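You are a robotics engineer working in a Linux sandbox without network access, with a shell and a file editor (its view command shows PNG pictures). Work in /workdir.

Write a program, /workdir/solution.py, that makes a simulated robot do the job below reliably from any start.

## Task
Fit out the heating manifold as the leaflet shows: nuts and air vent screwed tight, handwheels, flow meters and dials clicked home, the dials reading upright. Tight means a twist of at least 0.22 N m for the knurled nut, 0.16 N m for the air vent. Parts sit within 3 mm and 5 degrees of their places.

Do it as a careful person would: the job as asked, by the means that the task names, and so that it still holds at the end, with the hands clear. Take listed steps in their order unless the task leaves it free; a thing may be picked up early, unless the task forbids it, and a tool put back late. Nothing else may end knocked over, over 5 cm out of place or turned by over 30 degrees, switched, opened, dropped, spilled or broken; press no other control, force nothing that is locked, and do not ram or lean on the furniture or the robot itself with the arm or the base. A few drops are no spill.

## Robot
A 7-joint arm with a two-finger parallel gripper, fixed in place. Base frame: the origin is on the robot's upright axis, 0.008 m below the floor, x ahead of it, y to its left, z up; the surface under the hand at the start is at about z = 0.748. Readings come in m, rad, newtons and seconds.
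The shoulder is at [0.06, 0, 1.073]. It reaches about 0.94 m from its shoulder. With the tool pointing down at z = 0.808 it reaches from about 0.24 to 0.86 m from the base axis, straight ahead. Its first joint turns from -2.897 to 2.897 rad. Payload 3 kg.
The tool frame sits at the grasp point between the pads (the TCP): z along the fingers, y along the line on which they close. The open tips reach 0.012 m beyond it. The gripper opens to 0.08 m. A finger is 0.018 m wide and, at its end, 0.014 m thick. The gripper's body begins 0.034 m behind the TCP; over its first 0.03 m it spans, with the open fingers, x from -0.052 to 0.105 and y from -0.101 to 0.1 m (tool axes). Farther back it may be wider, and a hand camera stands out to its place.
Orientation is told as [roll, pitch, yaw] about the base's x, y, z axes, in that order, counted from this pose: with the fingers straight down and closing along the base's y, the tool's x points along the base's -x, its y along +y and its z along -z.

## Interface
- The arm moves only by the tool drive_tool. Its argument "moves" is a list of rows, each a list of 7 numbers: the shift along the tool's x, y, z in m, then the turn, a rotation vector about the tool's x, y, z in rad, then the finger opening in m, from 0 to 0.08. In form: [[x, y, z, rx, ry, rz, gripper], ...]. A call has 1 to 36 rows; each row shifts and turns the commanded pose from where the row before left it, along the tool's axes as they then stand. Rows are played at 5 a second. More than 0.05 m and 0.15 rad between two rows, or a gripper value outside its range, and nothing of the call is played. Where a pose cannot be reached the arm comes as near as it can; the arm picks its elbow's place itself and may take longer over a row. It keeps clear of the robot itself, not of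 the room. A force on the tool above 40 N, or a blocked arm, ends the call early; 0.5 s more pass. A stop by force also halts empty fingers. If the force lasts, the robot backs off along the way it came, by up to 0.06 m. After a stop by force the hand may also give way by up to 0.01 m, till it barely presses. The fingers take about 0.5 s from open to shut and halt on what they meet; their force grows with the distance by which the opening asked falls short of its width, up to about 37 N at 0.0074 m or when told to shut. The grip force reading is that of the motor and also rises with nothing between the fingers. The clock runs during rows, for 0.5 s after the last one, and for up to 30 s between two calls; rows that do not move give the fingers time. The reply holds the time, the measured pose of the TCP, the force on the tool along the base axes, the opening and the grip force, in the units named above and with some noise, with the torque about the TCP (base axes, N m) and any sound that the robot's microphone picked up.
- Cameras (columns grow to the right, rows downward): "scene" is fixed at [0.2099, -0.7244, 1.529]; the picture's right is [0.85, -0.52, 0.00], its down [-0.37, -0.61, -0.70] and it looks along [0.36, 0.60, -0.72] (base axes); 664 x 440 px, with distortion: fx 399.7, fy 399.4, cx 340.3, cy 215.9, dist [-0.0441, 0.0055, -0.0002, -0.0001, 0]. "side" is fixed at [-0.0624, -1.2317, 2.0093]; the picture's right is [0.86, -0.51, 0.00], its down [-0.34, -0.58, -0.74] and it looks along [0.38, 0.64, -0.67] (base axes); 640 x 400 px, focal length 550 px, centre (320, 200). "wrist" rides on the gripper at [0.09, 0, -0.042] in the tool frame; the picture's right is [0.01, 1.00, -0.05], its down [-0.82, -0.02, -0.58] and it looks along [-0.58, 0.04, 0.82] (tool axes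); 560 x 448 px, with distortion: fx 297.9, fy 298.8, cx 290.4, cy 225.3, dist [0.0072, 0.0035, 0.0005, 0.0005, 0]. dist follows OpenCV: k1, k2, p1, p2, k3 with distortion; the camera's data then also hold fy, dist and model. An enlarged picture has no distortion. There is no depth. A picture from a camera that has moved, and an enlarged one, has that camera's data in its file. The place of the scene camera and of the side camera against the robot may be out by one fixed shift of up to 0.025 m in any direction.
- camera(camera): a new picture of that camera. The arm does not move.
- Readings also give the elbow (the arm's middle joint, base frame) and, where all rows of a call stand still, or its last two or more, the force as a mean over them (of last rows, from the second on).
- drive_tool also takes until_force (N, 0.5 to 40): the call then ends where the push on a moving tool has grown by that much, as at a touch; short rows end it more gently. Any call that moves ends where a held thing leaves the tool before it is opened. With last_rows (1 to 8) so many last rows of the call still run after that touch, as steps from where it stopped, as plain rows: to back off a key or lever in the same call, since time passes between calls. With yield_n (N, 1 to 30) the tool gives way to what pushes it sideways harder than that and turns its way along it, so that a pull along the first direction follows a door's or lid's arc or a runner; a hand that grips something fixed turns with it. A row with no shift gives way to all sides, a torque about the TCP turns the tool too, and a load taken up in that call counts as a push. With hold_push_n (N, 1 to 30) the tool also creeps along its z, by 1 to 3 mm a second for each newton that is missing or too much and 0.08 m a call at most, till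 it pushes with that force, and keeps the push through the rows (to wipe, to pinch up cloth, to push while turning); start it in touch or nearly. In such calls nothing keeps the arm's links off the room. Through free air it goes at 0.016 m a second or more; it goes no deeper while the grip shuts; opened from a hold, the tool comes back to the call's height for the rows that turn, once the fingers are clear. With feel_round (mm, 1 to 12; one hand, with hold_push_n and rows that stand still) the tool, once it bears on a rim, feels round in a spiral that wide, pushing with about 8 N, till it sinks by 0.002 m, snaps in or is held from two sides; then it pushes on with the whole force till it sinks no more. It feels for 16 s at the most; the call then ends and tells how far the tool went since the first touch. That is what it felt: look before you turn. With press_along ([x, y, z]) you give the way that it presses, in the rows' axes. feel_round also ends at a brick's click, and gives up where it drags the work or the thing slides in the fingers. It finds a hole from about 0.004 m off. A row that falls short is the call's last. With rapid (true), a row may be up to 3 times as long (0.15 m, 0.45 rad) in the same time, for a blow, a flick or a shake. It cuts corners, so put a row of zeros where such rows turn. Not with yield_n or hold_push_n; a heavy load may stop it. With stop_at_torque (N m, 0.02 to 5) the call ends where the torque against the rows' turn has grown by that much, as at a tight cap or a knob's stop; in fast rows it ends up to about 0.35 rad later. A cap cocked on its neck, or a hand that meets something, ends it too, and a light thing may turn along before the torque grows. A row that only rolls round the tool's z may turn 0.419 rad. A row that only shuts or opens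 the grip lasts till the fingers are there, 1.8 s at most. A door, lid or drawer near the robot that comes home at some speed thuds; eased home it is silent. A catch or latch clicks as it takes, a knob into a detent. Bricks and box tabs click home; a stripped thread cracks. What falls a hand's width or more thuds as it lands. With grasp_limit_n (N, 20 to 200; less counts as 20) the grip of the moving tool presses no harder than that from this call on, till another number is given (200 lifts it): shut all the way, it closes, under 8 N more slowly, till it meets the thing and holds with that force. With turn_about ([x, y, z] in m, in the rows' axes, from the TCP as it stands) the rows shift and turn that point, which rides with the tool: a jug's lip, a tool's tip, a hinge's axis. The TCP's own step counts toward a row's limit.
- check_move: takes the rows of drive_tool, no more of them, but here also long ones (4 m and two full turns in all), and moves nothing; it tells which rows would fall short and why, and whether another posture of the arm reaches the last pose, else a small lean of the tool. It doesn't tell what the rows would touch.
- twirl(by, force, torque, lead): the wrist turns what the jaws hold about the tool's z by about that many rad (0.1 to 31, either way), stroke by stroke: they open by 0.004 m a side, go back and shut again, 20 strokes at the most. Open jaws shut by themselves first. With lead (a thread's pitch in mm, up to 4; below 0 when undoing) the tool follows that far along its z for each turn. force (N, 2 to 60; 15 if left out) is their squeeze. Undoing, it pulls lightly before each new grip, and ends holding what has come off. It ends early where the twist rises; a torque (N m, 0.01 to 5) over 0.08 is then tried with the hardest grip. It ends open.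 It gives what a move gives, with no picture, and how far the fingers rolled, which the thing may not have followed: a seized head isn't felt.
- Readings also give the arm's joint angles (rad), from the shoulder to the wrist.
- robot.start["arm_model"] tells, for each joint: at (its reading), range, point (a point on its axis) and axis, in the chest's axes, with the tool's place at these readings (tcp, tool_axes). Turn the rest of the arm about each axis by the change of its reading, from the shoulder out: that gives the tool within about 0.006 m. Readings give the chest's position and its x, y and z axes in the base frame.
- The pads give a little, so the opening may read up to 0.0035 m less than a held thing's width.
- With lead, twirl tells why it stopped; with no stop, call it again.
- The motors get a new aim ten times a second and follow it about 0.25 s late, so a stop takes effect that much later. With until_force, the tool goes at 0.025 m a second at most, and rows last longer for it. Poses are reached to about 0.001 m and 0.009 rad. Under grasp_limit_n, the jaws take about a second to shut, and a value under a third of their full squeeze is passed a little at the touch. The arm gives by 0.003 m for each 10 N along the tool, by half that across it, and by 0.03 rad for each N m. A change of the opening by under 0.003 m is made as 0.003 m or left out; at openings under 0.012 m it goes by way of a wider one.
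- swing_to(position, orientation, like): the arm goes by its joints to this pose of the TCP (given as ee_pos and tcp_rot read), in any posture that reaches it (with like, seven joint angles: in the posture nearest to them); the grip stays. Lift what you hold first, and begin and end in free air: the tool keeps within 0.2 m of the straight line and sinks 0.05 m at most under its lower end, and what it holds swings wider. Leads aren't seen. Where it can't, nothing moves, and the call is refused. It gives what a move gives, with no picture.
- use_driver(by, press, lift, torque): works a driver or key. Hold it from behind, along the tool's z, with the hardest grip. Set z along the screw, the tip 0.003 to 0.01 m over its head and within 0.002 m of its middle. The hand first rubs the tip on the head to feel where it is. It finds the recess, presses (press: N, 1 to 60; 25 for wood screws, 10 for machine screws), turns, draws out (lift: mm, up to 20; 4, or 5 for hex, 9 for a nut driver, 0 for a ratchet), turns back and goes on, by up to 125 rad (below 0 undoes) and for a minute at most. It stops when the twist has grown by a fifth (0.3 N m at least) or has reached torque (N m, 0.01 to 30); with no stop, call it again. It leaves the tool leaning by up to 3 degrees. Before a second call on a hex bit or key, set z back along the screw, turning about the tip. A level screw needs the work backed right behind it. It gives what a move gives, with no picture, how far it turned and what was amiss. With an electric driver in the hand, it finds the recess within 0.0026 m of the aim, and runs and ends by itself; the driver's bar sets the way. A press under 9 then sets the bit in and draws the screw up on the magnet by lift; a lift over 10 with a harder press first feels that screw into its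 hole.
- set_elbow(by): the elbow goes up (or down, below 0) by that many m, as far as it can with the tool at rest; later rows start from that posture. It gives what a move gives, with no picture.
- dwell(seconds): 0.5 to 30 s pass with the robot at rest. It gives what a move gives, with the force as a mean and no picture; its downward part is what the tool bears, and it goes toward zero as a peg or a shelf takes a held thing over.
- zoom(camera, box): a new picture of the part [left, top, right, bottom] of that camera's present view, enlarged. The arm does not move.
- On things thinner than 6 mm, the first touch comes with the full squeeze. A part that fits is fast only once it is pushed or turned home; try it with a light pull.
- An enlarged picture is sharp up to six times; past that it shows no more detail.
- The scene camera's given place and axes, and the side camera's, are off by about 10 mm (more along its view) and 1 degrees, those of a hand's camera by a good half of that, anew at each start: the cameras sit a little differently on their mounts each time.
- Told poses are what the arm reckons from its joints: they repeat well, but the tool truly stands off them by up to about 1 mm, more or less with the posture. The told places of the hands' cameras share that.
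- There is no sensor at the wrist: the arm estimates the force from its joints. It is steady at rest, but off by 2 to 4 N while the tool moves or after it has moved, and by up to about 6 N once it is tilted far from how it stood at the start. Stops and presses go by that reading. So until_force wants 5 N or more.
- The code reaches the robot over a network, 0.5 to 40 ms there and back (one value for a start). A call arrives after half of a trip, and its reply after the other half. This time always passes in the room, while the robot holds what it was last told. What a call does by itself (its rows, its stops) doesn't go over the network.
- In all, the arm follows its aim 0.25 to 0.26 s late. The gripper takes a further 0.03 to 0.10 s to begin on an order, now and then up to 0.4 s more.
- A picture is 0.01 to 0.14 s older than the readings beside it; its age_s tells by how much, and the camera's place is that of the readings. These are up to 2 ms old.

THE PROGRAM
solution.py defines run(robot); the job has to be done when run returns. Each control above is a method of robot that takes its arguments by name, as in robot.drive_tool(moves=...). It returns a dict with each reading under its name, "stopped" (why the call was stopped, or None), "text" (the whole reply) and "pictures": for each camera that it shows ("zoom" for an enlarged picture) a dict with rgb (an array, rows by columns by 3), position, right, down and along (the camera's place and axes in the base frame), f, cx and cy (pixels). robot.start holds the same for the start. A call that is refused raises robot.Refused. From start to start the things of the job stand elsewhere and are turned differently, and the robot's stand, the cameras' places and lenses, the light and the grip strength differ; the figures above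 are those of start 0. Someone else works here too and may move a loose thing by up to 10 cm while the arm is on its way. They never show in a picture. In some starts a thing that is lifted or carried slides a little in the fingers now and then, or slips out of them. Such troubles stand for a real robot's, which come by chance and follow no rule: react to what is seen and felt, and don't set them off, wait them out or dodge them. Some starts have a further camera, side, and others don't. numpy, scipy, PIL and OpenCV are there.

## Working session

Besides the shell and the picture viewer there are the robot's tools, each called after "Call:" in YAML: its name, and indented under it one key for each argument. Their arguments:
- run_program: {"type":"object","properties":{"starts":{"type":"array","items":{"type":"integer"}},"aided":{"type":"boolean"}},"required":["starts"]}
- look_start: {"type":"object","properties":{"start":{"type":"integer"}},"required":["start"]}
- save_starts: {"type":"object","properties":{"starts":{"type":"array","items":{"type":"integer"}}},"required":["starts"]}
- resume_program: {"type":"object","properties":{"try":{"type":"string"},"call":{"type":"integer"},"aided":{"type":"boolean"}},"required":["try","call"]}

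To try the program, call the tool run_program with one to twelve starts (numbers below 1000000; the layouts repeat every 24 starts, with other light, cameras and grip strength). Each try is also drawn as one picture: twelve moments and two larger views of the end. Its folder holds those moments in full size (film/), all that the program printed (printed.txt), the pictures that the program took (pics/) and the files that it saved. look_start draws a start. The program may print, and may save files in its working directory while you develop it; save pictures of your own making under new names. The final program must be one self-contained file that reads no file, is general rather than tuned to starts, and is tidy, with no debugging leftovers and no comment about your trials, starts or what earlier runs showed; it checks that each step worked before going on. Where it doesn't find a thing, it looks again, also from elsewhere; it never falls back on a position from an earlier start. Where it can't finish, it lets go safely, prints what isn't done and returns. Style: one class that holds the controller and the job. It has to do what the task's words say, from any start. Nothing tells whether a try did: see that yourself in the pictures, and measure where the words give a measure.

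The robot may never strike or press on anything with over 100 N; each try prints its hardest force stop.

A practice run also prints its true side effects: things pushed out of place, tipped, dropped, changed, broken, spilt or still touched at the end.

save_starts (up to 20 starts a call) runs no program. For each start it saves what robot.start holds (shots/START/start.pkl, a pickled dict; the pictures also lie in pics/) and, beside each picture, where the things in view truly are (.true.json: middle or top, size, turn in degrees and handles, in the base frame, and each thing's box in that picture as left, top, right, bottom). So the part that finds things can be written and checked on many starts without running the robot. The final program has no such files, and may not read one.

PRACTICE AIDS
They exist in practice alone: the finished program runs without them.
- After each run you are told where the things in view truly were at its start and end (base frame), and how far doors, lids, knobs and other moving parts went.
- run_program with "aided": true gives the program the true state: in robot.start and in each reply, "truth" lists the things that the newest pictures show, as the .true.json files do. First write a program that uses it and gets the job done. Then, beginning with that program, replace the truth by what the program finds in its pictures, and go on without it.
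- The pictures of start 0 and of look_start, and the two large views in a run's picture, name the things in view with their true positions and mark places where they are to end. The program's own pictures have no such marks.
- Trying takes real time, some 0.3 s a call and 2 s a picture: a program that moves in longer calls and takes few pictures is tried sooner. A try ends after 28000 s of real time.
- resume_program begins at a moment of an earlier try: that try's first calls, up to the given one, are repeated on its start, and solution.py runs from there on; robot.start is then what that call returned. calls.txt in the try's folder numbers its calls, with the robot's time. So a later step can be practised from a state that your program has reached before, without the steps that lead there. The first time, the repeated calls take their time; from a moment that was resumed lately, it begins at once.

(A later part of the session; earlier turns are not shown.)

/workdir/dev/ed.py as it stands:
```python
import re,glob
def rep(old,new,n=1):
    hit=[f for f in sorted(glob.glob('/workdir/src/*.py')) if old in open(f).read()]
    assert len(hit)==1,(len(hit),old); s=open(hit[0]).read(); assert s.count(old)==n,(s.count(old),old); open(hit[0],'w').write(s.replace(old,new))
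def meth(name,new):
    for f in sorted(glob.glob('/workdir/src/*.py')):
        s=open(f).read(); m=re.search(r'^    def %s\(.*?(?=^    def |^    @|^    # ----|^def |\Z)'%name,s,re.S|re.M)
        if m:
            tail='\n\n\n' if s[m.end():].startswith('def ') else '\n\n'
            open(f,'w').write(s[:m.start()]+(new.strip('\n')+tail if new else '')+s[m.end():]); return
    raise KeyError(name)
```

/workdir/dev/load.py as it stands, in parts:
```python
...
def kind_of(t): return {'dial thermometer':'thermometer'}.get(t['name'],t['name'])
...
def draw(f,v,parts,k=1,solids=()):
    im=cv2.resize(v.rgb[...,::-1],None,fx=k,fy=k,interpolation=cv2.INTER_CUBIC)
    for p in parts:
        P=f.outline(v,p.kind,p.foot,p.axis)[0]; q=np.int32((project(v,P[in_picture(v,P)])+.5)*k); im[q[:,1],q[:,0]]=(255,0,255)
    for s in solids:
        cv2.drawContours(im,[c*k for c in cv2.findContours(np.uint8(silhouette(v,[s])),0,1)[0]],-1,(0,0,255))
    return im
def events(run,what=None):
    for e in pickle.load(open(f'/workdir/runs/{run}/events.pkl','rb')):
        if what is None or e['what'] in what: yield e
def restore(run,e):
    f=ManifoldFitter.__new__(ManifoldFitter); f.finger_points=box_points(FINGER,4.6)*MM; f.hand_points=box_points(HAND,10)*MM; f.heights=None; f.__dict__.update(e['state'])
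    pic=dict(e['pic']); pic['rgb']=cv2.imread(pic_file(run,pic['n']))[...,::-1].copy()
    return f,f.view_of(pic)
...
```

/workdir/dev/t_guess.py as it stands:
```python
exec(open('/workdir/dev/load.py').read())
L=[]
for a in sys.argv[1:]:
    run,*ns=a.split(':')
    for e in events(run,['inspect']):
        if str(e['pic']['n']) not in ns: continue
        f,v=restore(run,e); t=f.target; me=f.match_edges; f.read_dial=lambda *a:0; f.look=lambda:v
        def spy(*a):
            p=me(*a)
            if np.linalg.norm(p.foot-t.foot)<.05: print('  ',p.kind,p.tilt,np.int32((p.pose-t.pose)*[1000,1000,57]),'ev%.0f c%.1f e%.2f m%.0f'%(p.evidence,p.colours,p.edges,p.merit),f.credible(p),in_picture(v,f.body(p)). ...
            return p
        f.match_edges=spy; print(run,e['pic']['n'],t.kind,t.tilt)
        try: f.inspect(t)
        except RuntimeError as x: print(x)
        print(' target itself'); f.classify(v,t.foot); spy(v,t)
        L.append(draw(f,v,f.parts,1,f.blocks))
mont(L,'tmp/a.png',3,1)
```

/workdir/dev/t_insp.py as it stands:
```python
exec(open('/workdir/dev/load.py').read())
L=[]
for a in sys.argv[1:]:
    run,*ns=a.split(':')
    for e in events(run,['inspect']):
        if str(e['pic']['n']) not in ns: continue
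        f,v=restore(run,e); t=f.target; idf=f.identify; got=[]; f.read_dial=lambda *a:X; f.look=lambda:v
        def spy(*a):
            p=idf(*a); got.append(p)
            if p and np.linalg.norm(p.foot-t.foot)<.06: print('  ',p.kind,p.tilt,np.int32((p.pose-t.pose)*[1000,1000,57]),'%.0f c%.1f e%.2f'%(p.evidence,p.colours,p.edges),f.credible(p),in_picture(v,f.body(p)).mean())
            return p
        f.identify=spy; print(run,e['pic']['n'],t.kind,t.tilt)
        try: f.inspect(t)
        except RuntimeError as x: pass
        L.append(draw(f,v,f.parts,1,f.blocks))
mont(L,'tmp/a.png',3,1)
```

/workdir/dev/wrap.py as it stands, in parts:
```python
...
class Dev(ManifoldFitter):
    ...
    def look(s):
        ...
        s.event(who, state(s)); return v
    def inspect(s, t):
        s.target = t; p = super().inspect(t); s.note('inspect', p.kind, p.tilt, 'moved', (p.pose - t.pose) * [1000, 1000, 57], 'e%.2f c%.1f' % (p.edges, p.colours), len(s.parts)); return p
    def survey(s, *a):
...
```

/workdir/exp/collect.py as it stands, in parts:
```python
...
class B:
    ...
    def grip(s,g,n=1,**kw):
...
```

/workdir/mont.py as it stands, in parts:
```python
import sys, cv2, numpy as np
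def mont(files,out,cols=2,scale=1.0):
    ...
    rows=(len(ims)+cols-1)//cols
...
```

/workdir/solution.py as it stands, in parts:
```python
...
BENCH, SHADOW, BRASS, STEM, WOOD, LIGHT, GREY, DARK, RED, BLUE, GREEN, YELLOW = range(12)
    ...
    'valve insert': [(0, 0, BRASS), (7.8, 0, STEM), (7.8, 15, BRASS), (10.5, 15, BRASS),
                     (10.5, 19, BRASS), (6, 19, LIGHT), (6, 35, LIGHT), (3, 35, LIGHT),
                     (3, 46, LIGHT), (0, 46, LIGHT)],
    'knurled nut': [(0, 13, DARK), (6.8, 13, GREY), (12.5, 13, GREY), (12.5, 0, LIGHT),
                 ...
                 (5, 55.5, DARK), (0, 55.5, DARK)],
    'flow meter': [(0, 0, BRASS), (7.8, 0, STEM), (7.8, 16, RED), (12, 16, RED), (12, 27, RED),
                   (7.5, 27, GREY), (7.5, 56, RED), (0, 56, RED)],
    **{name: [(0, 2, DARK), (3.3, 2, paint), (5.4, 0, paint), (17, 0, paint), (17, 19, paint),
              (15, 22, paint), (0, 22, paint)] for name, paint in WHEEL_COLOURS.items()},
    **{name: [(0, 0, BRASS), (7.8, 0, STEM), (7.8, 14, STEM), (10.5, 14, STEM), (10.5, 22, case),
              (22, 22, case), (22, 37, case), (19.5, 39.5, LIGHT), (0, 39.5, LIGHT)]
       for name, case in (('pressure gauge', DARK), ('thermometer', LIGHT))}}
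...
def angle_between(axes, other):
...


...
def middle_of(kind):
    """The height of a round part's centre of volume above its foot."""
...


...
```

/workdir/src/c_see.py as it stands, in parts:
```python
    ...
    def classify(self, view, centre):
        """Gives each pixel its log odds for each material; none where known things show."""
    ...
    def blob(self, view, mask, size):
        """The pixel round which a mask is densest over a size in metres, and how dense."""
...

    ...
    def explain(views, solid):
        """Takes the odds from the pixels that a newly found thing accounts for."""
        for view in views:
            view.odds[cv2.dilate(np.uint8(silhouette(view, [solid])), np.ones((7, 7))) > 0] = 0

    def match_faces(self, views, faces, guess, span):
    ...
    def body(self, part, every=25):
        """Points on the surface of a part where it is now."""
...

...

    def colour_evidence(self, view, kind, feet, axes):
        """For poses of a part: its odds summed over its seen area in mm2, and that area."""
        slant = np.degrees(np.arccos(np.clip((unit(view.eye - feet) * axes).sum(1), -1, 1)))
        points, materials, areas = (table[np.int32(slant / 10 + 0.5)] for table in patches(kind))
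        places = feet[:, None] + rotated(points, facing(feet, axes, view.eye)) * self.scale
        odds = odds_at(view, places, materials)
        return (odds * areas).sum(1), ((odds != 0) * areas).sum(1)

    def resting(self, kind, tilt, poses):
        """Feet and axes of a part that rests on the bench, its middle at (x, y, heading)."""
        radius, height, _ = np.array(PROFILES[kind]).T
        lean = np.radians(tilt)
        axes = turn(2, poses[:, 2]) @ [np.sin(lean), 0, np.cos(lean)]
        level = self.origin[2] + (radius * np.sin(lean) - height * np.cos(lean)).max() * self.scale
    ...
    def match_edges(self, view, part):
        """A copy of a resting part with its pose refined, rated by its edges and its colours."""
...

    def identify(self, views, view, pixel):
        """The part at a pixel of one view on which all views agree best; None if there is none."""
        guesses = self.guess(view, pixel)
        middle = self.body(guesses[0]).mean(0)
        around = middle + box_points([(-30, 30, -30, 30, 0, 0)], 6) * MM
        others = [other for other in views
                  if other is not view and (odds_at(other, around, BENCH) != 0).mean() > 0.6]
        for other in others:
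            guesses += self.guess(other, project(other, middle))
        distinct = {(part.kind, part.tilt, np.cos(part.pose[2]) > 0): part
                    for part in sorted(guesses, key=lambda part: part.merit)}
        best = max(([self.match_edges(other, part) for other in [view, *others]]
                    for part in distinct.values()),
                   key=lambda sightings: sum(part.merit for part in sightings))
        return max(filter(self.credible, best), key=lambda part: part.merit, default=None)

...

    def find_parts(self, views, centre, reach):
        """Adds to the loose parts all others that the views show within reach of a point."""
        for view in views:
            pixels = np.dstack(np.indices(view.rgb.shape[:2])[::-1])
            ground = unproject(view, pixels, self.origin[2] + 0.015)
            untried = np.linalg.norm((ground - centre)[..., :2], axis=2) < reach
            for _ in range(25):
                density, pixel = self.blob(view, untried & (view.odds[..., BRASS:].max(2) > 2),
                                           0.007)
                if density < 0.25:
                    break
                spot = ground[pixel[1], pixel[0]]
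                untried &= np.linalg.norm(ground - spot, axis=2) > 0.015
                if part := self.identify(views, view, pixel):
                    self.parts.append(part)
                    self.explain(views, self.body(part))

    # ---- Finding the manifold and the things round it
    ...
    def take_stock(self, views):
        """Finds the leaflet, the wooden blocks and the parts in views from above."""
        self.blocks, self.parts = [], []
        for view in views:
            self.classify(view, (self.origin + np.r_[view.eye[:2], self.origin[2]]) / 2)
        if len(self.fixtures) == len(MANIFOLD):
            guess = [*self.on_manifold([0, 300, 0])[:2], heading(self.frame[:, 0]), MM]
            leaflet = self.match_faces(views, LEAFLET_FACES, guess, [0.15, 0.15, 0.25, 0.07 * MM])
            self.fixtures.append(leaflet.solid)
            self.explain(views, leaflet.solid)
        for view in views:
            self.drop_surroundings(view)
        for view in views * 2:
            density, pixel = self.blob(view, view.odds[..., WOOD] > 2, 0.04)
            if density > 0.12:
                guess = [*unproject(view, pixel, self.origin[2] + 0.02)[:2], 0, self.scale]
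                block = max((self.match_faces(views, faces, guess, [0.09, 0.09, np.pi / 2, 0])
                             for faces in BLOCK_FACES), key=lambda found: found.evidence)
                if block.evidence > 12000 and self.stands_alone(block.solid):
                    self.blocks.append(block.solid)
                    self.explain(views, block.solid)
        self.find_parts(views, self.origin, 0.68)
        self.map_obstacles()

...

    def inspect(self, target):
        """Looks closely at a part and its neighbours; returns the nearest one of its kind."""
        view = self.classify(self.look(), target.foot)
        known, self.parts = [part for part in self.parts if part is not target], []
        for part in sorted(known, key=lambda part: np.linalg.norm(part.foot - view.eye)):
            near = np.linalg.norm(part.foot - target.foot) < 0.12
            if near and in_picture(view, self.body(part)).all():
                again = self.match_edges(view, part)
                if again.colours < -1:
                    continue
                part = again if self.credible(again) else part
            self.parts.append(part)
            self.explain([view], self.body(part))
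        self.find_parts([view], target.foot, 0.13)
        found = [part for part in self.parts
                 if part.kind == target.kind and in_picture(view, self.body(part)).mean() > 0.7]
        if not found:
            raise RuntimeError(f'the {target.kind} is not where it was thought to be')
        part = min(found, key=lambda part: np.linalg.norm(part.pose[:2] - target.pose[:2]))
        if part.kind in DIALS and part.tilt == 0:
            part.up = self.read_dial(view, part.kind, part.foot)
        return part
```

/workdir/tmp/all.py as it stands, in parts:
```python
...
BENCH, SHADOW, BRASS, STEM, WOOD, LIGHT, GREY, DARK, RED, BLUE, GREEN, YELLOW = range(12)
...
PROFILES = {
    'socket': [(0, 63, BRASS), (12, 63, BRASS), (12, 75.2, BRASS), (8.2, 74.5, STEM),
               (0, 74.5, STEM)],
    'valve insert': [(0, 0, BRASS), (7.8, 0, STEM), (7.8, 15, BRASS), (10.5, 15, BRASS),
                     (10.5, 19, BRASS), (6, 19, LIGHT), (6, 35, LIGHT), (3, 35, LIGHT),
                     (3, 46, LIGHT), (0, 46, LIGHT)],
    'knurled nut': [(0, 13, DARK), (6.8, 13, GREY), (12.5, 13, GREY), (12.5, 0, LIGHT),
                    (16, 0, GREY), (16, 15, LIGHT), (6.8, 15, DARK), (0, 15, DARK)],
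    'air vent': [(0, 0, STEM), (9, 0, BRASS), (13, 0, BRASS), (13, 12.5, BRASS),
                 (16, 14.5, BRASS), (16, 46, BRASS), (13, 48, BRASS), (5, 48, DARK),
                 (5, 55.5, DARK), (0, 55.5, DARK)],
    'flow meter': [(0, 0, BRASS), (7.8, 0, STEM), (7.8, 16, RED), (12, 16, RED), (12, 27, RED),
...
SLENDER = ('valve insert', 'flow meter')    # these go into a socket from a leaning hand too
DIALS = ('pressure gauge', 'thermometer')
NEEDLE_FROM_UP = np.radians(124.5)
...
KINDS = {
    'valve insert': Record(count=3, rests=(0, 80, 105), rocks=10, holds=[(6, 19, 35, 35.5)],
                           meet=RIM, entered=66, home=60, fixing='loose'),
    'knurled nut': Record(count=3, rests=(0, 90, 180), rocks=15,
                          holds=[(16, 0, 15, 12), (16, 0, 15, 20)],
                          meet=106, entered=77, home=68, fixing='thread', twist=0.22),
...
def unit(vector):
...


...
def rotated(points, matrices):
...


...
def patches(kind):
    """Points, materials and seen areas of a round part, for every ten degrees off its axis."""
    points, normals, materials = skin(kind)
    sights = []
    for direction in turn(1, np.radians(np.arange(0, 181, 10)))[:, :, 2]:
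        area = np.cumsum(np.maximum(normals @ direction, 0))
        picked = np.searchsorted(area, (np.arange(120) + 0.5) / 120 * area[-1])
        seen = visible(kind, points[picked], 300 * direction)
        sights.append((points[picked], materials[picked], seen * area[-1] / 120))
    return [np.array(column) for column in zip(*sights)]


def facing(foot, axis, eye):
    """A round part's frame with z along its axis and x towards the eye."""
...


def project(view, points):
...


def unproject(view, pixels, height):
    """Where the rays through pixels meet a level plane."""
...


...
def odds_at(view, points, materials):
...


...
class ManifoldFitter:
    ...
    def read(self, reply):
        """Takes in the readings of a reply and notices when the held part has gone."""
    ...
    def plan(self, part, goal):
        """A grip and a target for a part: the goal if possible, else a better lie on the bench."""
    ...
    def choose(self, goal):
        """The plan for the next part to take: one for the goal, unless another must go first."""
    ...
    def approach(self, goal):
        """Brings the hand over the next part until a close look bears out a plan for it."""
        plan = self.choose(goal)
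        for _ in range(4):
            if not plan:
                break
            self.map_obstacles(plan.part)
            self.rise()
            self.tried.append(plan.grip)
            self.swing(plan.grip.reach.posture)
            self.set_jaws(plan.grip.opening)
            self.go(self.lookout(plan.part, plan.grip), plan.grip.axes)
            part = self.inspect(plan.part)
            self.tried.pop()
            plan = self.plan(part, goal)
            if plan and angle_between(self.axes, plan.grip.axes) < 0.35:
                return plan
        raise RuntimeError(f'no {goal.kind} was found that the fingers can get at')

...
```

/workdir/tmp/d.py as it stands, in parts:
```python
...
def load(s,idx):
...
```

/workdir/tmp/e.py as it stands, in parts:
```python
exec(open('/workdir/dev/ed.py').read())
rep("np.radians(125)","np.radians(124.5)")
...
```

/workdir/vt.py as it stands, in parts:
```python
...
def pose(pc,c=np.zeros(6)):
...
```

```bash
cd /workdir && python - <<'E'
exec(open('dev/ed.py').read())
rep("""    'knurled nut': [(0, 13, DARK), (6.8, 13, GREY), (12.5, 13, GREY), (12.5, 0, LIGHT),
                    (16, 0, GREY), (16, 15, LIGHT), (6.8, 15, DARK), (0, 15, DARK)],
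""","""    'knurled nut': [(0, 11.5, DARK), (6.6, 11.5, NICKEL), (12.3, 11.5, NICKEL), (12.3, 0, NICKEL),
                    (15.9, 0, NICKEL), (15.9, 14.4, NICKEL), (6.6, 14.4, DARK), (0, 14.4, DARK)],
""".replace("(12.3, 0, NICKEL)","(12.3, 0, LIGHT)").replace("(15.9, 14.4, NICKEL)","(15.9, 14.4, LIGHT)").replace("NICKEL","GREY"))
rep('''"""Points, materials and seen areas of a round part, for every ten degrees off its axis."""''',
    '''"""A round part's points, normals, materials and seen areas, every ten degrees off its axis."""''')
rep("""        sights.append((points[picked], materials[picked], seen * area[-1] / 120))
""","""        sights.append((points[picked], unit(normals[picked]), materials[picked],
                       seen * area[-1] / 120))
""")
meth('colour_evidence','''
    def colour_evidence(self, view, kind, feet, axes):
        """For poses of a part: its odds summed over its seen area in mm2, and that area."""
        slant = np.degrees(np.arccos(np.clip((unit(view.eye - feet) * axes).sum(1), -1, 1)))
        points, normals, materials, areas = (table[np.int32(slant / 10 + 0.5)]
                                             for table in patches(kind))
        frames = facing(feet, axes, view.eye)
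        odds = odds_at(view, feet[:, None] + rotated(points, frames) * self.scale, materials)
        area = ((odds != 0) * areas).sum(1)
        if kind in POLISHED:
            odds[(odds < 0) & (rotated(normals, frames)[..., 2] < 0.4)] = 0
        return (odds * areas).sum(1), area
''')
rep("""DIALS = (""","""POLISHED = ('knurled nut',)                 # their steep faces mirror the bench
DIALS = (""")
rep("def identify(self, views, view, pixel):","def identify(self, views, view, pixel, expected):")
rep("""        middle = self.body(guesses[0]).mean(0)
""","""        middle = self.body(guesses[0]).mean(0)
        guesses += [self.match_edges(view, part) for part in expected
                    if np.linalg.norm(part.pose[:2] - middle[:2]) < 0.025]
""")
rep("""    def find_parts(self, views, centre, reach):
        \"\"\"Adds to the loose parts all others that the views show within reach of a point.\"\"\"
        for view in views:
            pixels = np.dstack(np.indices(view.rgb.shape[:2])[::-1])
            ground = unproject(view, pixels, self.origin[2] + 0.015)
            untried = np.linalg.norm((ground - centre)[..., :2], axis=2) < reach
            for _ in range(25):
                density, pixel = self.blob(view, untried & (view.odds[..., BRASS:].max(2) > 2),
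                                           0.007)
                if density < 0.25:
                    break
                spot = ground[pixel[1], pixel[0]]
                untried &= np.linalg.norm(ground - spot, axis=2) > 0.015
                if part := self.identify(views, view, pixel):
                    self.parts.append(part)
                    self.explain(views, self.body(part))
""","""    def find_parts(self, views, view, centre, reach, expected=()):
        \"\"\"Adds to the loose parts all others that one of the views shows round a point.\"\"\"
        pixels = np.dstack(np.indices(view.rgb.shape[:2])[::-1])
        ground = unproject(view, pixels, self.origin[2] + 0.015)
        untried = np.linalg.norm((ground - centre)[..., :2], axis=2) < reach
        for _ in range(25):
            density, pixel = self.blob(view, untried & (view.odds[..., BRASS:].max(2) > 2), 0.007)
            if density < 0.25:
                break
            untried &= np.linalg.norm(ground - ground[pixel[1], pixel[0]], axis=2) > 0.015
            if part := self.identify(views, view, pixel, expected):
                self.parts.append(part)
                self.explain(views, self.body(part))
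""")
rep("""        self.find_parts(views, self.origin, 0.68)
""","""        for view in views:
            self.find_parts(views, view, self.origin, 0.68)
""")
rep("""    def inspect(self, target):
        \"\"\"Looks closely at a part and its neighbours; returns the nearest one of its kind.\"\"\"
        view = self.classify(self.look(), target.foot)
""","""    def inspect(self, target, views):
        \"\"\"Adds a close view of a part and its neighbours; returns the nearest one of its kind.\"\"\"
        view = self.classify(self.look(), target.foot)
        views.append(view)
""")
rep("self.find_parts([view], target.foot, 0.13)","self.find_parts(views, view, target.foot, 0.13, [target])")
rep("""        plan = self.choose(goal)
        for _ in range(4):""","""        plan, views = self.choose(goal), []
        for _ in range(4):""")
rep("self.inspect(plan.part)","self.inspect(plan.part, views)")
E
sed -i 's/def inspect(s, t):/def inspect(s, t, V):/; s/s.target = t; p = super().inspect(t)/s.target = t; s.nviews = len(V); p = super().inspect(t, V)/' dev/wrap.py
sed -i 's/f.inspect(t)/f.inspect(t,[])/' dev/t_insp.py dev/t_guess.py
cat > dev/t_close.py <<'E'
exec(open('/workdir/dev/load.py').read())
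# t_close kindprefix runs... : replays close looks (single view) and compares with the truth
n=0; M=[]
for run in sys.argv[2:]:
    run=os.path.basename(run)
    for e in events(run,['inspect']):
        t=e['state']['target']
        if sys.argv[1]!='all' and not t.kind.startswith(tuple(sys.argv[1].split(','))): continue
        f,v=restore(run,e); t=f.target; f.read_dial=lambda *a:0; f.look=lambda:v; me=f.match_edges; got=[]
        f.match_edges=lambda *a:(got.append(me(*a)),got[-1])[1]; n+=1
        T=[x for x in e['truth'] or [] if kind_of(x)==t.kind]; x=min(T,key=lambda x:np.linalg.norm(x['centre']-t.foot),default=None)
        try: p=f.inspect(t,[])
        except RuntimeError: print(run,e['pic']['n'],t.kind,'NOT FOUND',x and (np.int32((x['centre']-t.foot)*1000),x['tilt'])); continue
        mid=p.foot+p.axis*PROFILES[p.kind][-1][1]/2*f.scale; x=min(T,key=lambda x:np.linalg.norm(x['centre']-mid),default=None)
        r=max((q for q in got if np.linalg.norm(q.pose[:2]-p.pose[:2])<.02 and (q.kind!=p.kind or q.axis@p.axis<.9)),key=lambda q:q.merit,default=None); m=r.merit/p.merit if r else 0; M.append(m)
        d=np.linalg.norm(x['centre']-mid)*1000 if x else -1
        if d>5 or m>.7 or p.edges<.9: print(run,e['pic']['n'],p.kind,t.tilt,p.tilt,'true',x and x['tilt'],'d%.1f e%.2f c%.1f'%(d,p.edges,p.colours),r and 'rival %s %d %.2f'%(r.kind[:3],r.tilt,m),flush=True)
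print(n,'looks; rival quantiles',np.quantile(M,[.5,.9,.99]))
E
time (python dev/t_close.py kn runs/022_start2* > tmp/o1 & python dev/t_close.py kn runs/022_start[34]* runs/018_* > tmp/o2; wait); cat tmp/o1 tmp/o2
```

```text
022_start27 185 knurled nut 180 0 true None d-1.0 e1.13 c3.1 rival knu 180 0.89
022_start27 195 knurled nut 180 0 true None d-1.0 e1.13 c3.1 rival knu 180 0.92
022_start27 224 knurled nut 180 0 true None d-1.0 e1.14 c3.1 rival knu 180 0.91
022_start27 253 knurled nut 90 90 true 90 d1.1 e0.89 c3.4 rival knu 90 0.82
022_start27 258 knurled nut 0 90 true 90 d1.0 e1.15 c3.8 rival knu 90 0.84
022_start27 263 knurled nut 90 90 true 90 d0.8 e0.90 c3.4 rival knu 90 0.89
022_start27 268 knurled nut 0 90 true 90 d0.9 e1.18 c3.8 rival knu 90 0.99
022_start27 292 knurled nut 90 90 true 90 d1.0 e0.89 c3.4 rival knu 0 0.84
022_start27 297 knurled nut 0 90 true 90 d1.1 e1.15 c3.8 rival knu 90 0.98
022_start27 302 knurled nut 90 90 true 90 d0.8 e0.90 c3.4 rival knu 90 0.99
022_start27 331 knurled nut 90 90 true 90 d1.5 e1.14 c3.9 rival knu 90 0.95
022_start27 336 knurled nut 90 90 true 90 d1.0 e0.90 c3.4 rival knu 90 0.83
022_start27 341 knurled nut 0 90 true 90 d0.9 e1.16 c3.7 rival knu 90 0.99
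022_start27 346 knurled nut 90 90 true 90 d1.3 e1.13 c3.9 rival knu 90 0.95
022_start27 369 knurled nut 90 90 true 90 d1.1 e0.88 c3.3 rival knu 90 0.87
022_start27 374 knurled nut 0 90 true 90 d1.0 e1.13 c3.5 rival knu 90 0.95
022_start27 379 knurled nut 90 90 true 90 d1.5 e1.13 c3.9 rival knu 90 0.95
43 looks; rival quantiles [0.26 0.95 0.99]
56 looks; rival quantiles [0.13 0.17 0.3 ]
real	0m31.584s
user	0m55.056s
sys	0m0.711s
```

```bash
cd /workdir && python - <<'E'
exec(open('dev/ed.py').read())
rep("""[(0, 11.5, DARK), (6.6, 11.5, GREY), (12.3, 11.5, GREY), (12.3, 0, LIGHT),
                    (15.9, 0, GREY), (15.9, 14.4, LIGHT),""","""[(0, 11.5, DARK), (6.6, 11.5, GREY), (12.3, 0, LIGHT), (15.9, 0, GREY),
                    (15.9, 14.4, LIGHT),""")
E
time (python dev/t_close.py all runs/022_start[23]*  > tmp/o1 & python dev/t_close.py all runs/022_start4* runs/018_* > tmp/o2; wait); cat tmp/o1 tmp/o2
```

```text
022_start24 156 knurled nut 0 90 true 90 d0.6 e1.16 c3.4 rival knu 90 0.72
022_start26 273 flow meter 99 99 true 99 d0.8 e0.87 c2.4 None
022_start26 290 thermometer 0 0 true 0 d1.8 e0.88 c5.8 rival pre 0 0.75
022_start26 305 flow meter 99 99 true 99 d2.1 e0.85 c2.7 None
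022_start26 338 pressure gauge 0 0 true 0 d1.2 e1.22 c5.3 rival the 0 0.72
022_start27 185 knurled nut 180 0 true None d-1.0 e1.13 c3.5 rival knu 180 0.96
022_start27 195 knurled nut 180 180 true None d-1.0 e1.18 c3.1 rival knu 0 0.97
022_start27 224 knurled nut 180 0 true None d-1.0 e1.14 c3.4 rival knu 180 1.03
022_start27 253 knurled nut 90 90 true 90 d2.0 e0.91 c3.4 rival knu 90 0.97
022_start27 258 knurled nut NOT FOUND (array([  3, -11,  15], dtype=int32), 90)
022_start27 263 knurled nut 90 90 true 90 d0.9 e0.89 c3.3 rival knu 0 0.67
022_start27 268 knurled nut NOT FOUND (array([  4, -12,  15], dtype=int32), 90)
022_start27 292 knurled nut 90 90 true 90 d1.1 e0.88 c3.3 rival knu 90 0.99
022_start27 297 knurled nut 0 90 true 90 d1.1 e1.15 c3.6 rival knu 90 0.99
022_start27 302 knurled nut 90 90 true 90 d0.8 e0.91 c3.8 rival knu 90 0.84
022_start27 307 knurled nut 0 90 true 90 d0.8 e0.89 c2.7 rival knu 0 0.79
022_start27 331 knurled nut 90 90 true 90 d1.5 e1.14 c3.8 rival knu 90 0.98
022_start27 336 knurled nut 90 90 true 90 d1.8 e0.90 c3.4 rival knu 90 0.95
022_start27 341 knurled nut 0 90 true 90 d0.9 e1.16 c3.6 rival knu 90 0.98
022_start27 346 knurled nut 90 90 true 90 d1.3 e1.13 c3.8 rival knu 90 0.97
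022_start27 369 knurled nut 90 90 true 90 d1.1 e0.88 c3.2 rival knu 0 0.88
022_start27 374 knurled nut 0 90 true 90 d1.0 e1.16 c3.4 rival knu 90 0.88
022_start27 379 knurled nut 90 90 true 90 d1.5 e1.13 c3.8 rival knu 90 0.97
022_start27 418 air vent 90 90 true 90 d1.6 e0.86 c1.7 rival yel 0 0.82
022_start27 486 flow meter 99 99 true 99 d1.5 e0.82 c3.8 None
022_start27 536 flow meter 99 99 true 99 d1.9 e0.85 c3.3 None
022_start27 557 flow meter 99 99 true 99 d1.8 e0.90 c3.7 None
022_start27 573 flow meter 99 99 true 99 d1.7 e0.84 c3.7 None
022_start27 587 flow meter 99 99 true 99 d1.5 e0.83 c3.0 None
022_start27 616 flow meter 99 99 true 99 d1.5 e0.83 c3.1 None
022_start27 649 pressure gauge 0 0 true 0 d1.1 e1.38 c5.8 rival the 0 0.71
022_start27 680 thermometer 0 0 true 0 d0.9 e0.89 c5.9 rival the 58 0.35
022_start28 162 air vent 90 90 true 90 d1.7 e0.81 c2.4 rival yel 90 0.85
022_start28 227 yellow handwheel 0 0 true 0 d1.0 e1.06 c5.0 rival yel 180 0.73
022_start29 262 flow meter 99 99 true 99 d1.1 e0.80 c2.7 None
022_start29 299 flow meter 99 99 true 99 d1.1 e0.86 c2.4 None
022_start29 322 pressure gauge 180 180 true None d-1.0 e0.86 c2.7 None
022_start29 337 pressure gauge 90 58 true 60 d3.9 e0.87 c4.2 rival the 58 0.24
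022_start29 342 pressure gauge 58 58 true 60 d4.0 e0.90 c4.0 rival the 58 0.52
022_start30 195 air vent 90 90 true 90 d1.8 e0.89 c3.4 rival air 90 0.55
022_start30 238 air vent 90 90 true 90 d2.2 e0.88 c2.9 rival air 90 0.57
022_start30 354 flow meter 99 99 true 99 d1.8 e0.82 c3.6 None
022_start30 372 flow meter 99 99 true 99 d1.0 e0.89 c2.4 None
022_start30 393 pressure gauge 0 0 true 0 d1.4 e1.30 c5.3 rival the 0 0.79
022_start30 409 pressure gauge 0 0 true 0 d1.0 e1.41 c5.4 rival the 0 0.70
022_start31 153 air vent 90 90 true 90 d0.8 e0.86 c3.4 rival air 90 0.49
022_start31 334 pressure gauge 0 0 true 0 d0.7 e1.08 c4.8 rival the 0 0.81
022_start32 231 air vent 90 90 true 90 d2.1 e0.83 c3.4 rival air 90 0.63
022_start32 301 pressure gauge 0 0 true 0 d2.8 e0.94 c5.9 rival the 0 0.82
022_start32 350 flow meter 99 99 true 99 d1.9 e0.83 c2.5 None
022_start32 369 flow meter 99 99 true 99 d1.8 e0.89 c2.8 None
022_start32 386 pressure gauge 0 0 true 0 d0.8 e1.39 c5.6 rival the 0 0.78
022_start33 286 flow meter 99 99 true 99 d1.8 e0.88 c3.8 None
022_start33 316 flow meter 99 99 true 99 d2.2 e0.90 c3.7 None
022_start33 339 pressure gauge 0 0 true 0 d1.1 e1.32 c5.4 rival the 0 0.76
022_start33 362 thermometer 0 0 true 0 d1.5 e0.85 c6.3 rival the 58 0.34
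022_start34 194 air vent 90 90 true 90 d0.9 e0.84 c2.7 rival yel 0 0.65
022_start34 296 flow meter 99 99 true 99 d1.6 e0.89 c3.4 None
022_start34 346 flow meter 99 99 true 99 d2.5 e0.82 c2.9 None
022_start34 374 flow meter 99 99 true 99 d2.3 e0.86 c2.8 None
022_start34 392 pressure gauge 0 0 true 0 d1.0 e1.27 c5.4 rival the 0 0.83
022_start34 407 pressure gauge 0 0 true 0 d0.9 e1.20 c4.7 rival the 0 0.78
227 looks; rival quantiles [0.2  0.77 0.99]
022_start49 186 air vent 90 90 true 90 d0.5 e0.90 c2.3 rival yel 0 0.65
022_start49 321 flow meter 99 99 true 99 d1.2 e0.89 c3.8 None
018_start1 382 pressure gauge 0 0 true 0 d1.6 e1.14 c5.4 rival the 0 0.79
018_start10 362 pressure gauge 0 0 true 0 d0.2 e1.36 c5.4 rival the 0 0.79
018_start10 383 pressure gauge 0 0 true 0 d0.9 e1.35 c4.9 rival the 0 0.74
018_start11 284 yellow handwheel 0 0 true 0 d0.9 e1.00 c4.8 rival yel 180 0.74
018_start11 338 flow meter 99 99 true 99 d2.1 e0.83 c3.5 None
018_start11 362 pressure gauge 0 0 true 0 d0.7 e1.29 c5.0 rival the 0 0.76
018_start11 379 thermometer 58 0 true 0 d1.2 e0.88 c6.4 rival the 58 0.31
018_start2 326 thermometer 0 0 true 0 d1.6 e0.81 c5.4 rival pre 0 0.73
018_start2 341 flow meter 99 99 true 99 d0.7 e0.89 c3.2 None
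018_start2 390 thermometer 0 0 true 0 d1.6 e0.83 c5.3 rival the 58 0.23
018_start2 396 thermometer 0 0 true 0 d1.0 e0.82 c5.8 rival the 58 0.16
018_start3 174 air vent 90 90 true 90 d0.8 e0.84 c4.0 rival air 90 0.36
018_start3 202 air vent 90 90 true 90 d1.4 e0.87 c4.1 rival air 90 0.35
018_start3 302 flow meter 99 99 true 99 d2.2 e0.87 c3.9 None
018_start3 335 flow meter 99 99 true 99 d2.7 e0.82 c3.6 None
018_start3 349 flow meter 99 99 true 99 d2.3 e0.84 c3.9 None
018_start3 397 flow meter 99 99 true 99 d2.4 e0.87 c3.8 None
018_start3 415 pressure gauge 0 0 true 0 d0.6 e1.32 c5.4 rival the 0 0.80
018_start6 175 air vent 90 90 true 90 d0.7 e0.88 c3.1 rival air 90 0.48
018_start6 185 air vent 90 90 true 90 d0.5 e0.90 c3.5 rival air 90 0.49
018_start6 281 yellow handwheel 0 0 true 0 d0.5 e0.97 c4.9 rival yel 180 0.72
018_start6 314 flow meter 99 99 true 99 d0.9 e0.85 c3.0 None
018_start6 352 pressure gauge 0 0 true 0 d0.5 e1.27 c5.8 rival the 0 0.83
018_start6 368 pressure gauge 0 0 true 0 d0.6 e1.39 c5.5 rival the 0 0.78
018_start6 397 pressure gauge 180 180 true 180 d1.3 e0.89 c2.4 None
018_start6 417 pressure gauge 58 58 true 60 d2.9 e0.90 c4.7 rival the 58 0.49
018_start6 431 pressure gauge 0 0 true 0 d0.4 e1.40 c5.6 rival the 0 0.77
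018_start7 154 air vent 90 90 true 90 d1.4 e0.86 c3.2 rival air 90 0.44
018_start7 298 flow meter 99 99 true 99 d1.1 e0.84 c3.0 None
018_start7 312 flow meter 99 99 true 99 d0.8 e0.90 c3.0 None
018_start7 340 flow meter 99 99 true 99 d1.3 e0.88 c3.0 None
018_start7 354 flow meter 99 99 true 99 d0.7 e0.85 c3.1 None
018_start7 368 flow meter 99 99 true 99 d1.3 e0.87 c3.0 None
018_start7 382 flow meter 99 99 true 99 d1.3 e0.88 c3.1 None
018_start7 409 flow meter 99 99 true 99 d1.7 e0.85 c2.4 None
018_start7 423 flow meter 99 99 true 99 d1.5 e0.85 c2.5 None
018_start7 437 flow meter 99 99 true 99 d1.5 e0.85 c2.9 None
018_start7 451 flow meter 99 99 true 99 d1.1 e0.85 c2.8 None
018_start7 465 flow meter 99 99 true 99 d1.2 e0.84 c2.8 None
018_start7 479 flow meter 99 99 true 99 d1.3 e0.85 c2.7 None
018_start7 506 flow meter 99 99 true 99 d0.6 e0.87 c3.5 None
018_start7 520 flow meter 99 99 true 99 d1.4 e0.84 c2.4 None
018_start7 534 flow meter 99 99 true 99 d1.5 e0.85 c2.4 None
018_start7 548 flow meter 99 99 true 99 d1.5 e0.86 c2.5 None
018_start7 562 flow meter 99 99 true 99 d1.6 e0.86 c2.5 None
018_start7 576 flow meter 99 99 true 99 d1.1 e0.84 c2.8 None
018_start7 608 flow meter 99 99 true 99 d1.2 e0.89 c3.4 None
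018_start7 667 pressure gauge 0 0 true 0 d0.4 e1.11 c4.4 rival the 0 0.85
018_start8 168 air vent 90 90 true 90 d2.4 e0.89 c2.9 rival yel 90 0.59
018_start8 184 air vent NOT FOUND (array([ 92, -16,  28], dtype=int32), 22)
018_start8 209 air vent NOT FOUND (array([-115,   92,   25], dtype=int32), 0)
018_start8 232 air vent 0 180 true 0 d30.7 e1.45 c3.6 None
018_start8 255 air vent NOT FOUND (array([-117,   93,   25], dtype=int32), 0)
018_start8 280 air vent 0 0 true 0 d7.8 e1.20 c3.7 None
018_start8 333 pressure gauge 0 0 true 0 d1.9 e0.92 c5.0 rival the 0 0.81
018_start8 382 flow meter 99 99 true 99 d1.0 e0.86 c3.2 None
221 looks; rival quantiles [0.18 0.61 0.81]
real	1m56.037s
user	3m46.904s
sys	0m1.812s
```

```bash
cd /workdir && cat > dev/t_crop.py <<'E'
exec(open('/workdir/dev/load.py').read())
L=[]
for a in sys.argv[1:]:
    run,*ns=a.split(':')
    for e in events(run,['inspect']):
        if str(e['pic']['n']) not in ns: continue
        f,v=restore(run,e); t=f.target; f.read_dial=lambda *a:0; f.look=lambda:v
        try: t=f.inspect(t,[])
        except RuntimeError: pass
        im=draw(f,v,[t],2); c=project(v,f.body(t).mean(0))*2; L.append(cv2.getRectSubPix(im,(380,380),tuple(map(float,c))))
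mont(L,'tmp/a.png',4,1)
E
python dev/t_crop.py 022_start26:290:338 018_start7:667 018_start2:326 022_start34:392 022_start33:362 022_start28:162:227 018_start8:184:209:232:280
```

```text
(no output)
```

View /workdir/tmp/a.png

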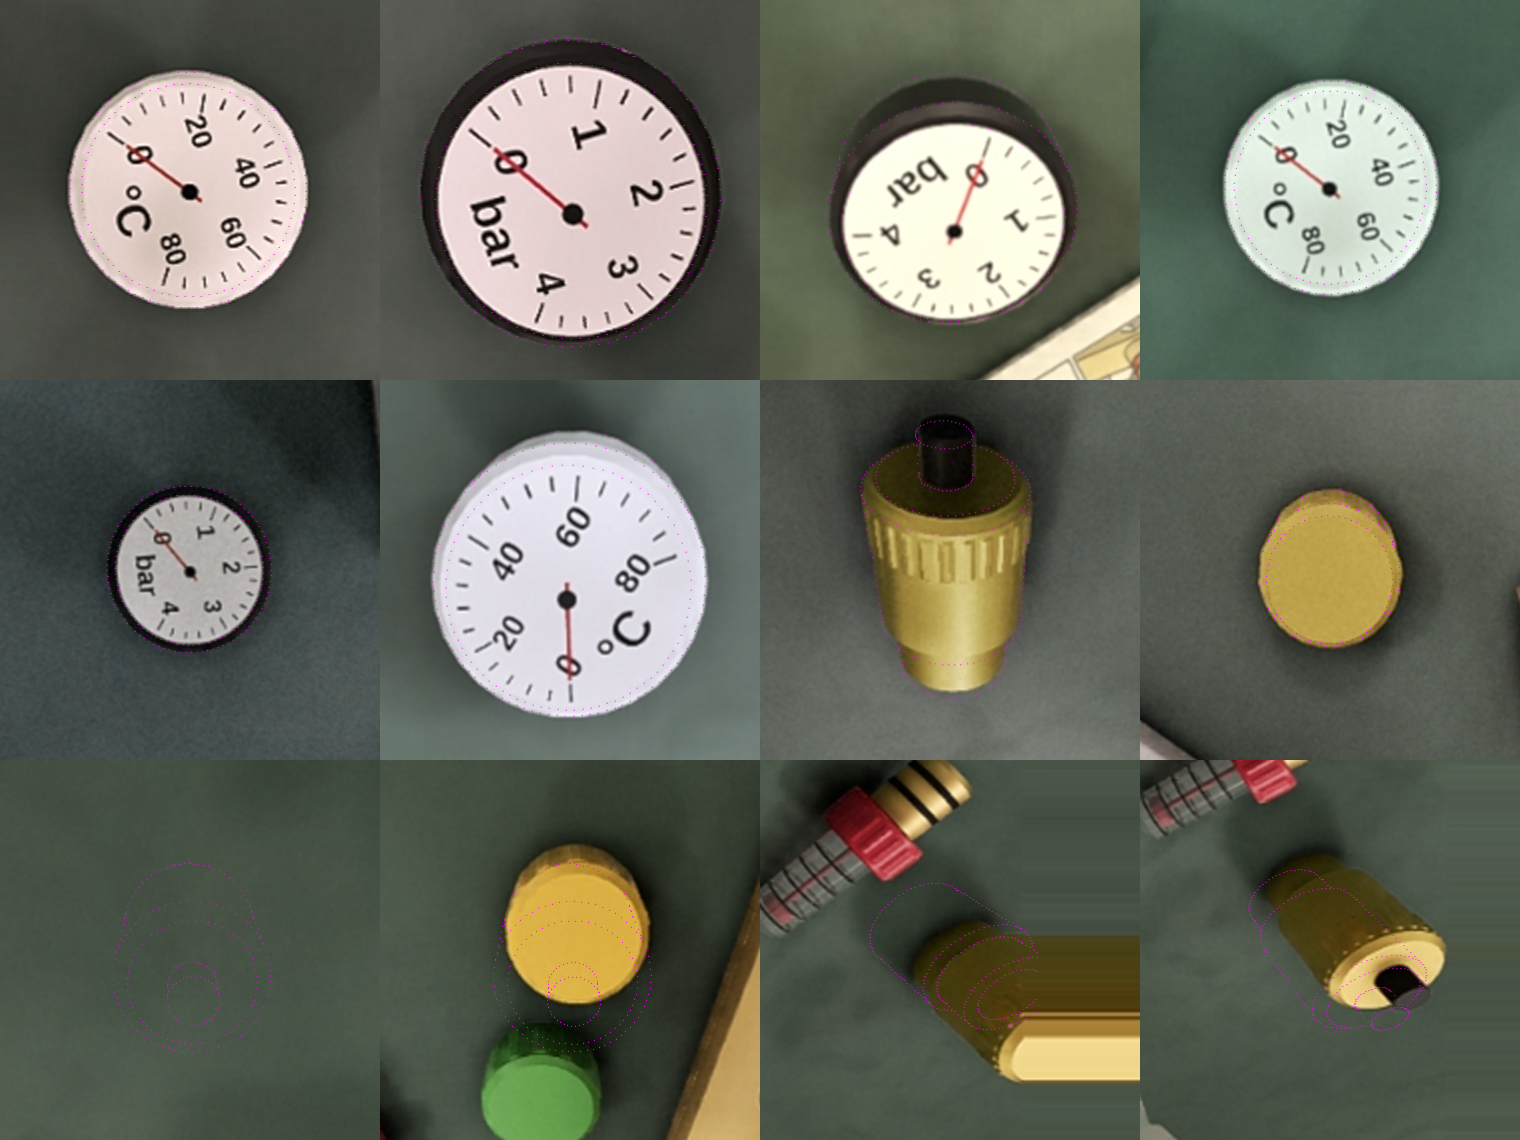

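```bash
cd /workdir && cat > dev/t_vent.py <<'E'
exec(open('/workdir/dev/load.py').read())
D=[]
for run in sorted(glob.glob('/workdir/runs/022_*')):
    run=os.path.basename(run)
    for e in events(run,['inspect']):
        if e['state']['target'].kind!='air vent': continue
        f,v=restore(run,e); f.look=lambda:v
        try: f.target=f.inspect(f.target,[])
        except RuntimeError: continue
        D.append((f,v))
D=D[::2]
def prof(r0,h0,h1,r1,h2,r2,h3,r3,h4,r4,h5): PROFILES['air vent']=[(0,0,STEM),(9,0,BRASS),(r0,0,BRASS),(r0,h0,BRASS),(r1,h1,BRASS),(r1,h3,BRASS),(r3,h4,BRASS),(r4,h4,DARK),(r4,h5,DARK),(0,h5,DARK)]
def sc(p): prof(*p); return np.array([f.match_edges(v,f.target).edges for f,v in D])
p=[13,12.5,14.5,16,0,0,46,13,48,5,55.5]; print([f.target.tilt for f,v in D]); print(p,sc(p))
for _ in range(2):
  for i in (3,0,1,2,6,7,8,9,10):
    vals=p[i]+np.array([-1,-.5,0,.5,1]); S=[sc(p[:i]+[x]+p[i+1:]).mean() for x in vals]; p[i]=float(vals[np.argmax(S)])
  print(p,sc(p))
E
time python dev/t_vent.py
```

```text
[90, 90, 90, 90, 90, 90, 90, 90, 90, 90, 90, 0]
[13, 12.5, 14.5, 16, 0, 0, 46, 13, 48, 5, 55.5] [0.9  0.86 0.81 1.13 0.89 0.88 0.86 0.83 1.01 0.84 0.93 1.09]
[12.0, 12.0, 15.5, 16.0, 0, 0, 45.0, 14.0, 47.0, 4.5, 56.0] [1.18 1.26 1.23 1.13 1.22 1.18 1.25 1.14 1.04 1.18 1.18 1.3 ]
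[11.5, 12.5, 15.5, 16.0, 0, 0, 45.0, 14.0, 47.0, 4.5, 56.0] [1.22 1.23 1.23 1.16 1.21 1.21 1.23 1.14 1.11 1.2  1.18 1.3 ]
real	0m51.665s
user	0m52.314s
sys	0m0.807s
```

```bash
cd /workdir && python - <<'E'
exec(open('dev/ed.py').read())
rep("""[(0, 0, STEM), (9, 0, BRASS), (13, 0, BRASS), (13, 12.5, BRASS),
                 (16, 14.5, BRASS), (16, 46, BRASS), (13, 48, BRASS), (5, 48, DARK),
                 (5, 55.5, DARK), (0, 55.5, DARK)],""","""[(0, 0, STEM), (9, 0, BRASS), (11.7, 0, BRASS), (11.7, 12.5, BRASS),
                 (16, 15.5, BRASS), (16, 45, BRASS), (14, 47, BRASS), (4.5, 47, DARK),
                 (4.5, 56, DARK), (0, 56, DARK)],""")
rep("odds[(odds < 0) & (rotated(normals, frames)[..., 2] < 0.4)] = 0","odds[(odds < 0) & (rotated(normals, frames)[..., 2] < 0.4)] *= 0.3")
rep("""        area = ((odds != 0) * areas).sum(1)
""","")
rep("return (odds * areas).sum(1), area","return (odds * areas).sum(1), ((odds != 0) * areas).sum(1)")
E
cat > dev/t_prof.py <<'E'
exec(open('/workdir/dev/load.py').read())
for name in sys.argv[1:]:
    kinds=[k for k in KINDS if any(n in k for n in name.split(','))]; D=[]; odd=[]
    for run in sorted(glob.glob('/workdir/runs/022_*')):
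        run=os.path.basename(run); first=True
        for e in events(run,['inspect']):
            t=e['state']['target']
            if t.kind not in kinds: continue
            f,v=restore(run,e); f.look=lambda:v; f.read_dial=lambda *a:0
            try: f.target=t=f.inspect(f.target,[])
            except RuntimeError: continue
            v.odds=np.float16(v.odds)
            if t.tilt!=(99 if 'flow' in name else 0): odd.append((f,v))
            elif first: D.append((f,v)); first=False
    D=D[:10]+odd[:6]; P={k:np.array(PROFILES[k],float) for k in kinds}; p=P[kinds[0]][:,:2].copy()
    def sc(p):
        for k in kinds: PROFILES[k]=[(r or 0,h,int(m)) for (r,h),m in zip(p.tolist(),P[k][:,2])]
        return np.array([f.match_edges(v,f.target).edges for f,v in D])
    print(name,[f.target.tilt for f,v in D],sc(p))
    groups=[(c,p[:,c]==x) for c in (0,1) for x in np.unique(p[:,c]) if x]
    for st in (.6,.3):
        for c,m in groups:
            Q=[p+np.outer(m,np.eye(2)[c])*d for d in (0,-st,st,-2*st,2*st)]; p=Q[np.argmax([sc(q).mean()-.003*(q is not Q[0]) for q in Q])]
    print(p.round(1).tolist(),sc(p),flush=True)
E
time (python dev/t_prof.py flow insert > tmp/o1 & python dev/t_prof.py wheel gauge,thermo > tmp/o2; wait); cat tmp/o1 tmp/o2
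```

```text
flow [99, 99, 99, 99, 99, 99, 99, 99, 99, 99] [0.97 0.82 0.99 1.   0.91 0.95 0.97 0.92 0.89 0.97]
[[0.0, 0.0], [7.8, 0.0], [7.8, 16.6], [11.7, 16.6], [11.7, 26.7], [7.5, 26.7], [7.5, 54.8], [0.0, 54.8]] [1.   0.85 1.07 1.06 0.96 1.   1.01 1.04 0.94 1.01]
insert [0, 0, 0, 0, 0, 0, 0, 0, 0, 0] [1.18 1.16 1.29 1.24 1.1  1.24 1.17 1.13 1.23 1.08]
[[0.0, 0.0], [6.0, 0.0], [6.0, 16.8], [10.5, 16.8], [10.5, 18.4], [6.3, 18.4], [6.3, 34.4], [3.0, 34.4], [3.0, 44.8], [0.0, 44.8]] [1.33 1.3  1.37 1.34 1.27 1.29 1.28 1.25 1.38 1.26]
wheel [0, 0, 0, 0, 0, 0, 0, 0, 0, 0] [1.15 1.17 1.07 1.11 1.12 1.13 1.07 1.23 1.16 1.17]
[[0.0, 2.0], [3.3, 2.0], [5.4, 0.0], [17.0, 0.0], [17.0, 19.6], [15.0, 22.0], [0.0, 22.0]] [1.21 1.18 1.09 1.12 1.14 1.14 1.08 1.24 1.17 1.19]
gauge,thermo [0, 0, 0, 0, 0, 0, 0, 0, 0, 0, 180, 180, 58, 58] [0.88 1.24 1.23 1.3  1.3  1.08 0.94 1.24 1.27 1.06 0.95 0.86 0.87 0.9 ]
[[0.0, 0.0], [7.8, 0.0], [7.8, 14.6], [11.1, 14.6], [11.1, 23.8], [22.0, 23.8], [22.0, 37.0], [19.5, 38.9], [0.0, 38.9]] [0.9  1.31 1.26 1.38 1.32 1.12 0.94 1.29 1.29 1.1  1.18 1.12 0.97 0.98]
real	1m9.204s
user	2m9.309s
sys	0m1.250s
```

```bash
cd /workdir && python - <<'E'
exec(open('dev/ed.py').read())
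rep("""(6, 19, LIGHT), (6, 35, LIGHT), (3, 35, LIGHT),
                     (3, 46, LIGHT), (0, 46, LIGHT)]""","""(6, 19, LIGHT), (6, 34.5, LIGHT), (3, 34.5, LIGHT),
                     (3, 45, LIGHT), (0, 45, LIGHT)]""")
rep("""(7.8, 0, STEM), (7.8, 16, RED), (12, 16, RED), (12, 27, RED),
                   (7.5, 27, GREY), (7.5, 56, RED), (0, 56, RED)]""","""(7.8, 0, STEM), (7.8, 16.5, RED), (11.8, 16.5, RED),
                   (11.8, 26.7, RED), (7.5, 26.7, GREY), (7.5, 55, RED), (0, 55, RED)]""")
rep("(17, 19, paint)","(17, 19.5, paint)")
rep("""(10.5, 14, STEM), (10.5, 22, case),
              (22, 22, case), (22, 37, case), (19.5, 39.5, LIGHT), (0, 39.5, LIGHT)]""","""(11, 14, STEM), (11, 23.8, case),
              (22, 23.8, case), (22, 37, case), (19.5, 39, LIGHT), (0, 39, LIGHT)]""")
rep("""            part = self.inspect(plan.part, views)
            self.tried.pop()
            plan = self.plan(part, goal)
            if plan and angle_between(self.axes, plan.grip.axes) < 0.35:
""","""            part = self.inspect(plan.part, views)
            self.tried.pop()
            moved = np.linalg.norm(part.pose[:2] - plan.part.pose[:2]) > 0.03
            plan = self.plan(part, goal)
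            if plan and not moved and angle_between(self.axes, plan.grip.axes) < 0.35:
""")
E
cat > exp/x9.py <<'E'
def run(robot):
    for by in (17,):
        r=robot.twirl(by=by,force=25,torque=0.3,lead=1.5); print(r['text'])
    robot.camera(camera='wrist'); robot.camera(camera='scene')
E
cp exp/x9.py solution.py; sed -n 120,128p runs/022_start35/calls.txt; python - <<'E'
exec(open('/workdir/dev/load.py').read())
# rest angles of the dials from the convex hull
from scipy.spatial import ConvexHull
for k in ('pressure gauge','flow meter','valve insert','air vent'):
    P=np.array(PROFILES[k])[:,:2]; H=ConvexHull(np.r_[P,P*[-1,1]]); print(k,sorted({round(np.degrees(np.arccos(-e[1])),1) for e in H.equations}),middle_of(k))
E
```

```text
120 374.2 s drive_tool
121 374.2 s camera
122 375.6 s drive_tool
123 380.1 s drive_tool
124 381.3 s drive_tool
125 382.4 s drive_tool
126 395.1 s twirl
127 396.5 s drive_tool
128 398.4 s drive_tool
pressure gauge [np.float64(0.0), np.float64(59.2), np.float64(90.0), np.float64(141.3), np.float64(180.0)] 27.49034964794021
flow meter [np.float64(0.0), np.float64(76.4), np.float64(90.0), np.float64(98.6), np.float64(180.0)] 25.89336049231284
valve insert [np.float64(0.0), np.float64(79.8), np.float64(90.0), np.float64(106.1), np.float64(180.0)] 16.461978465679678
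air vent [np.float64(0.0), np.float64(74.5), np.float64(90.0), np.float64(135.0), np.float64(136.5), np.float64(180.0)] 26.481627552892714
```

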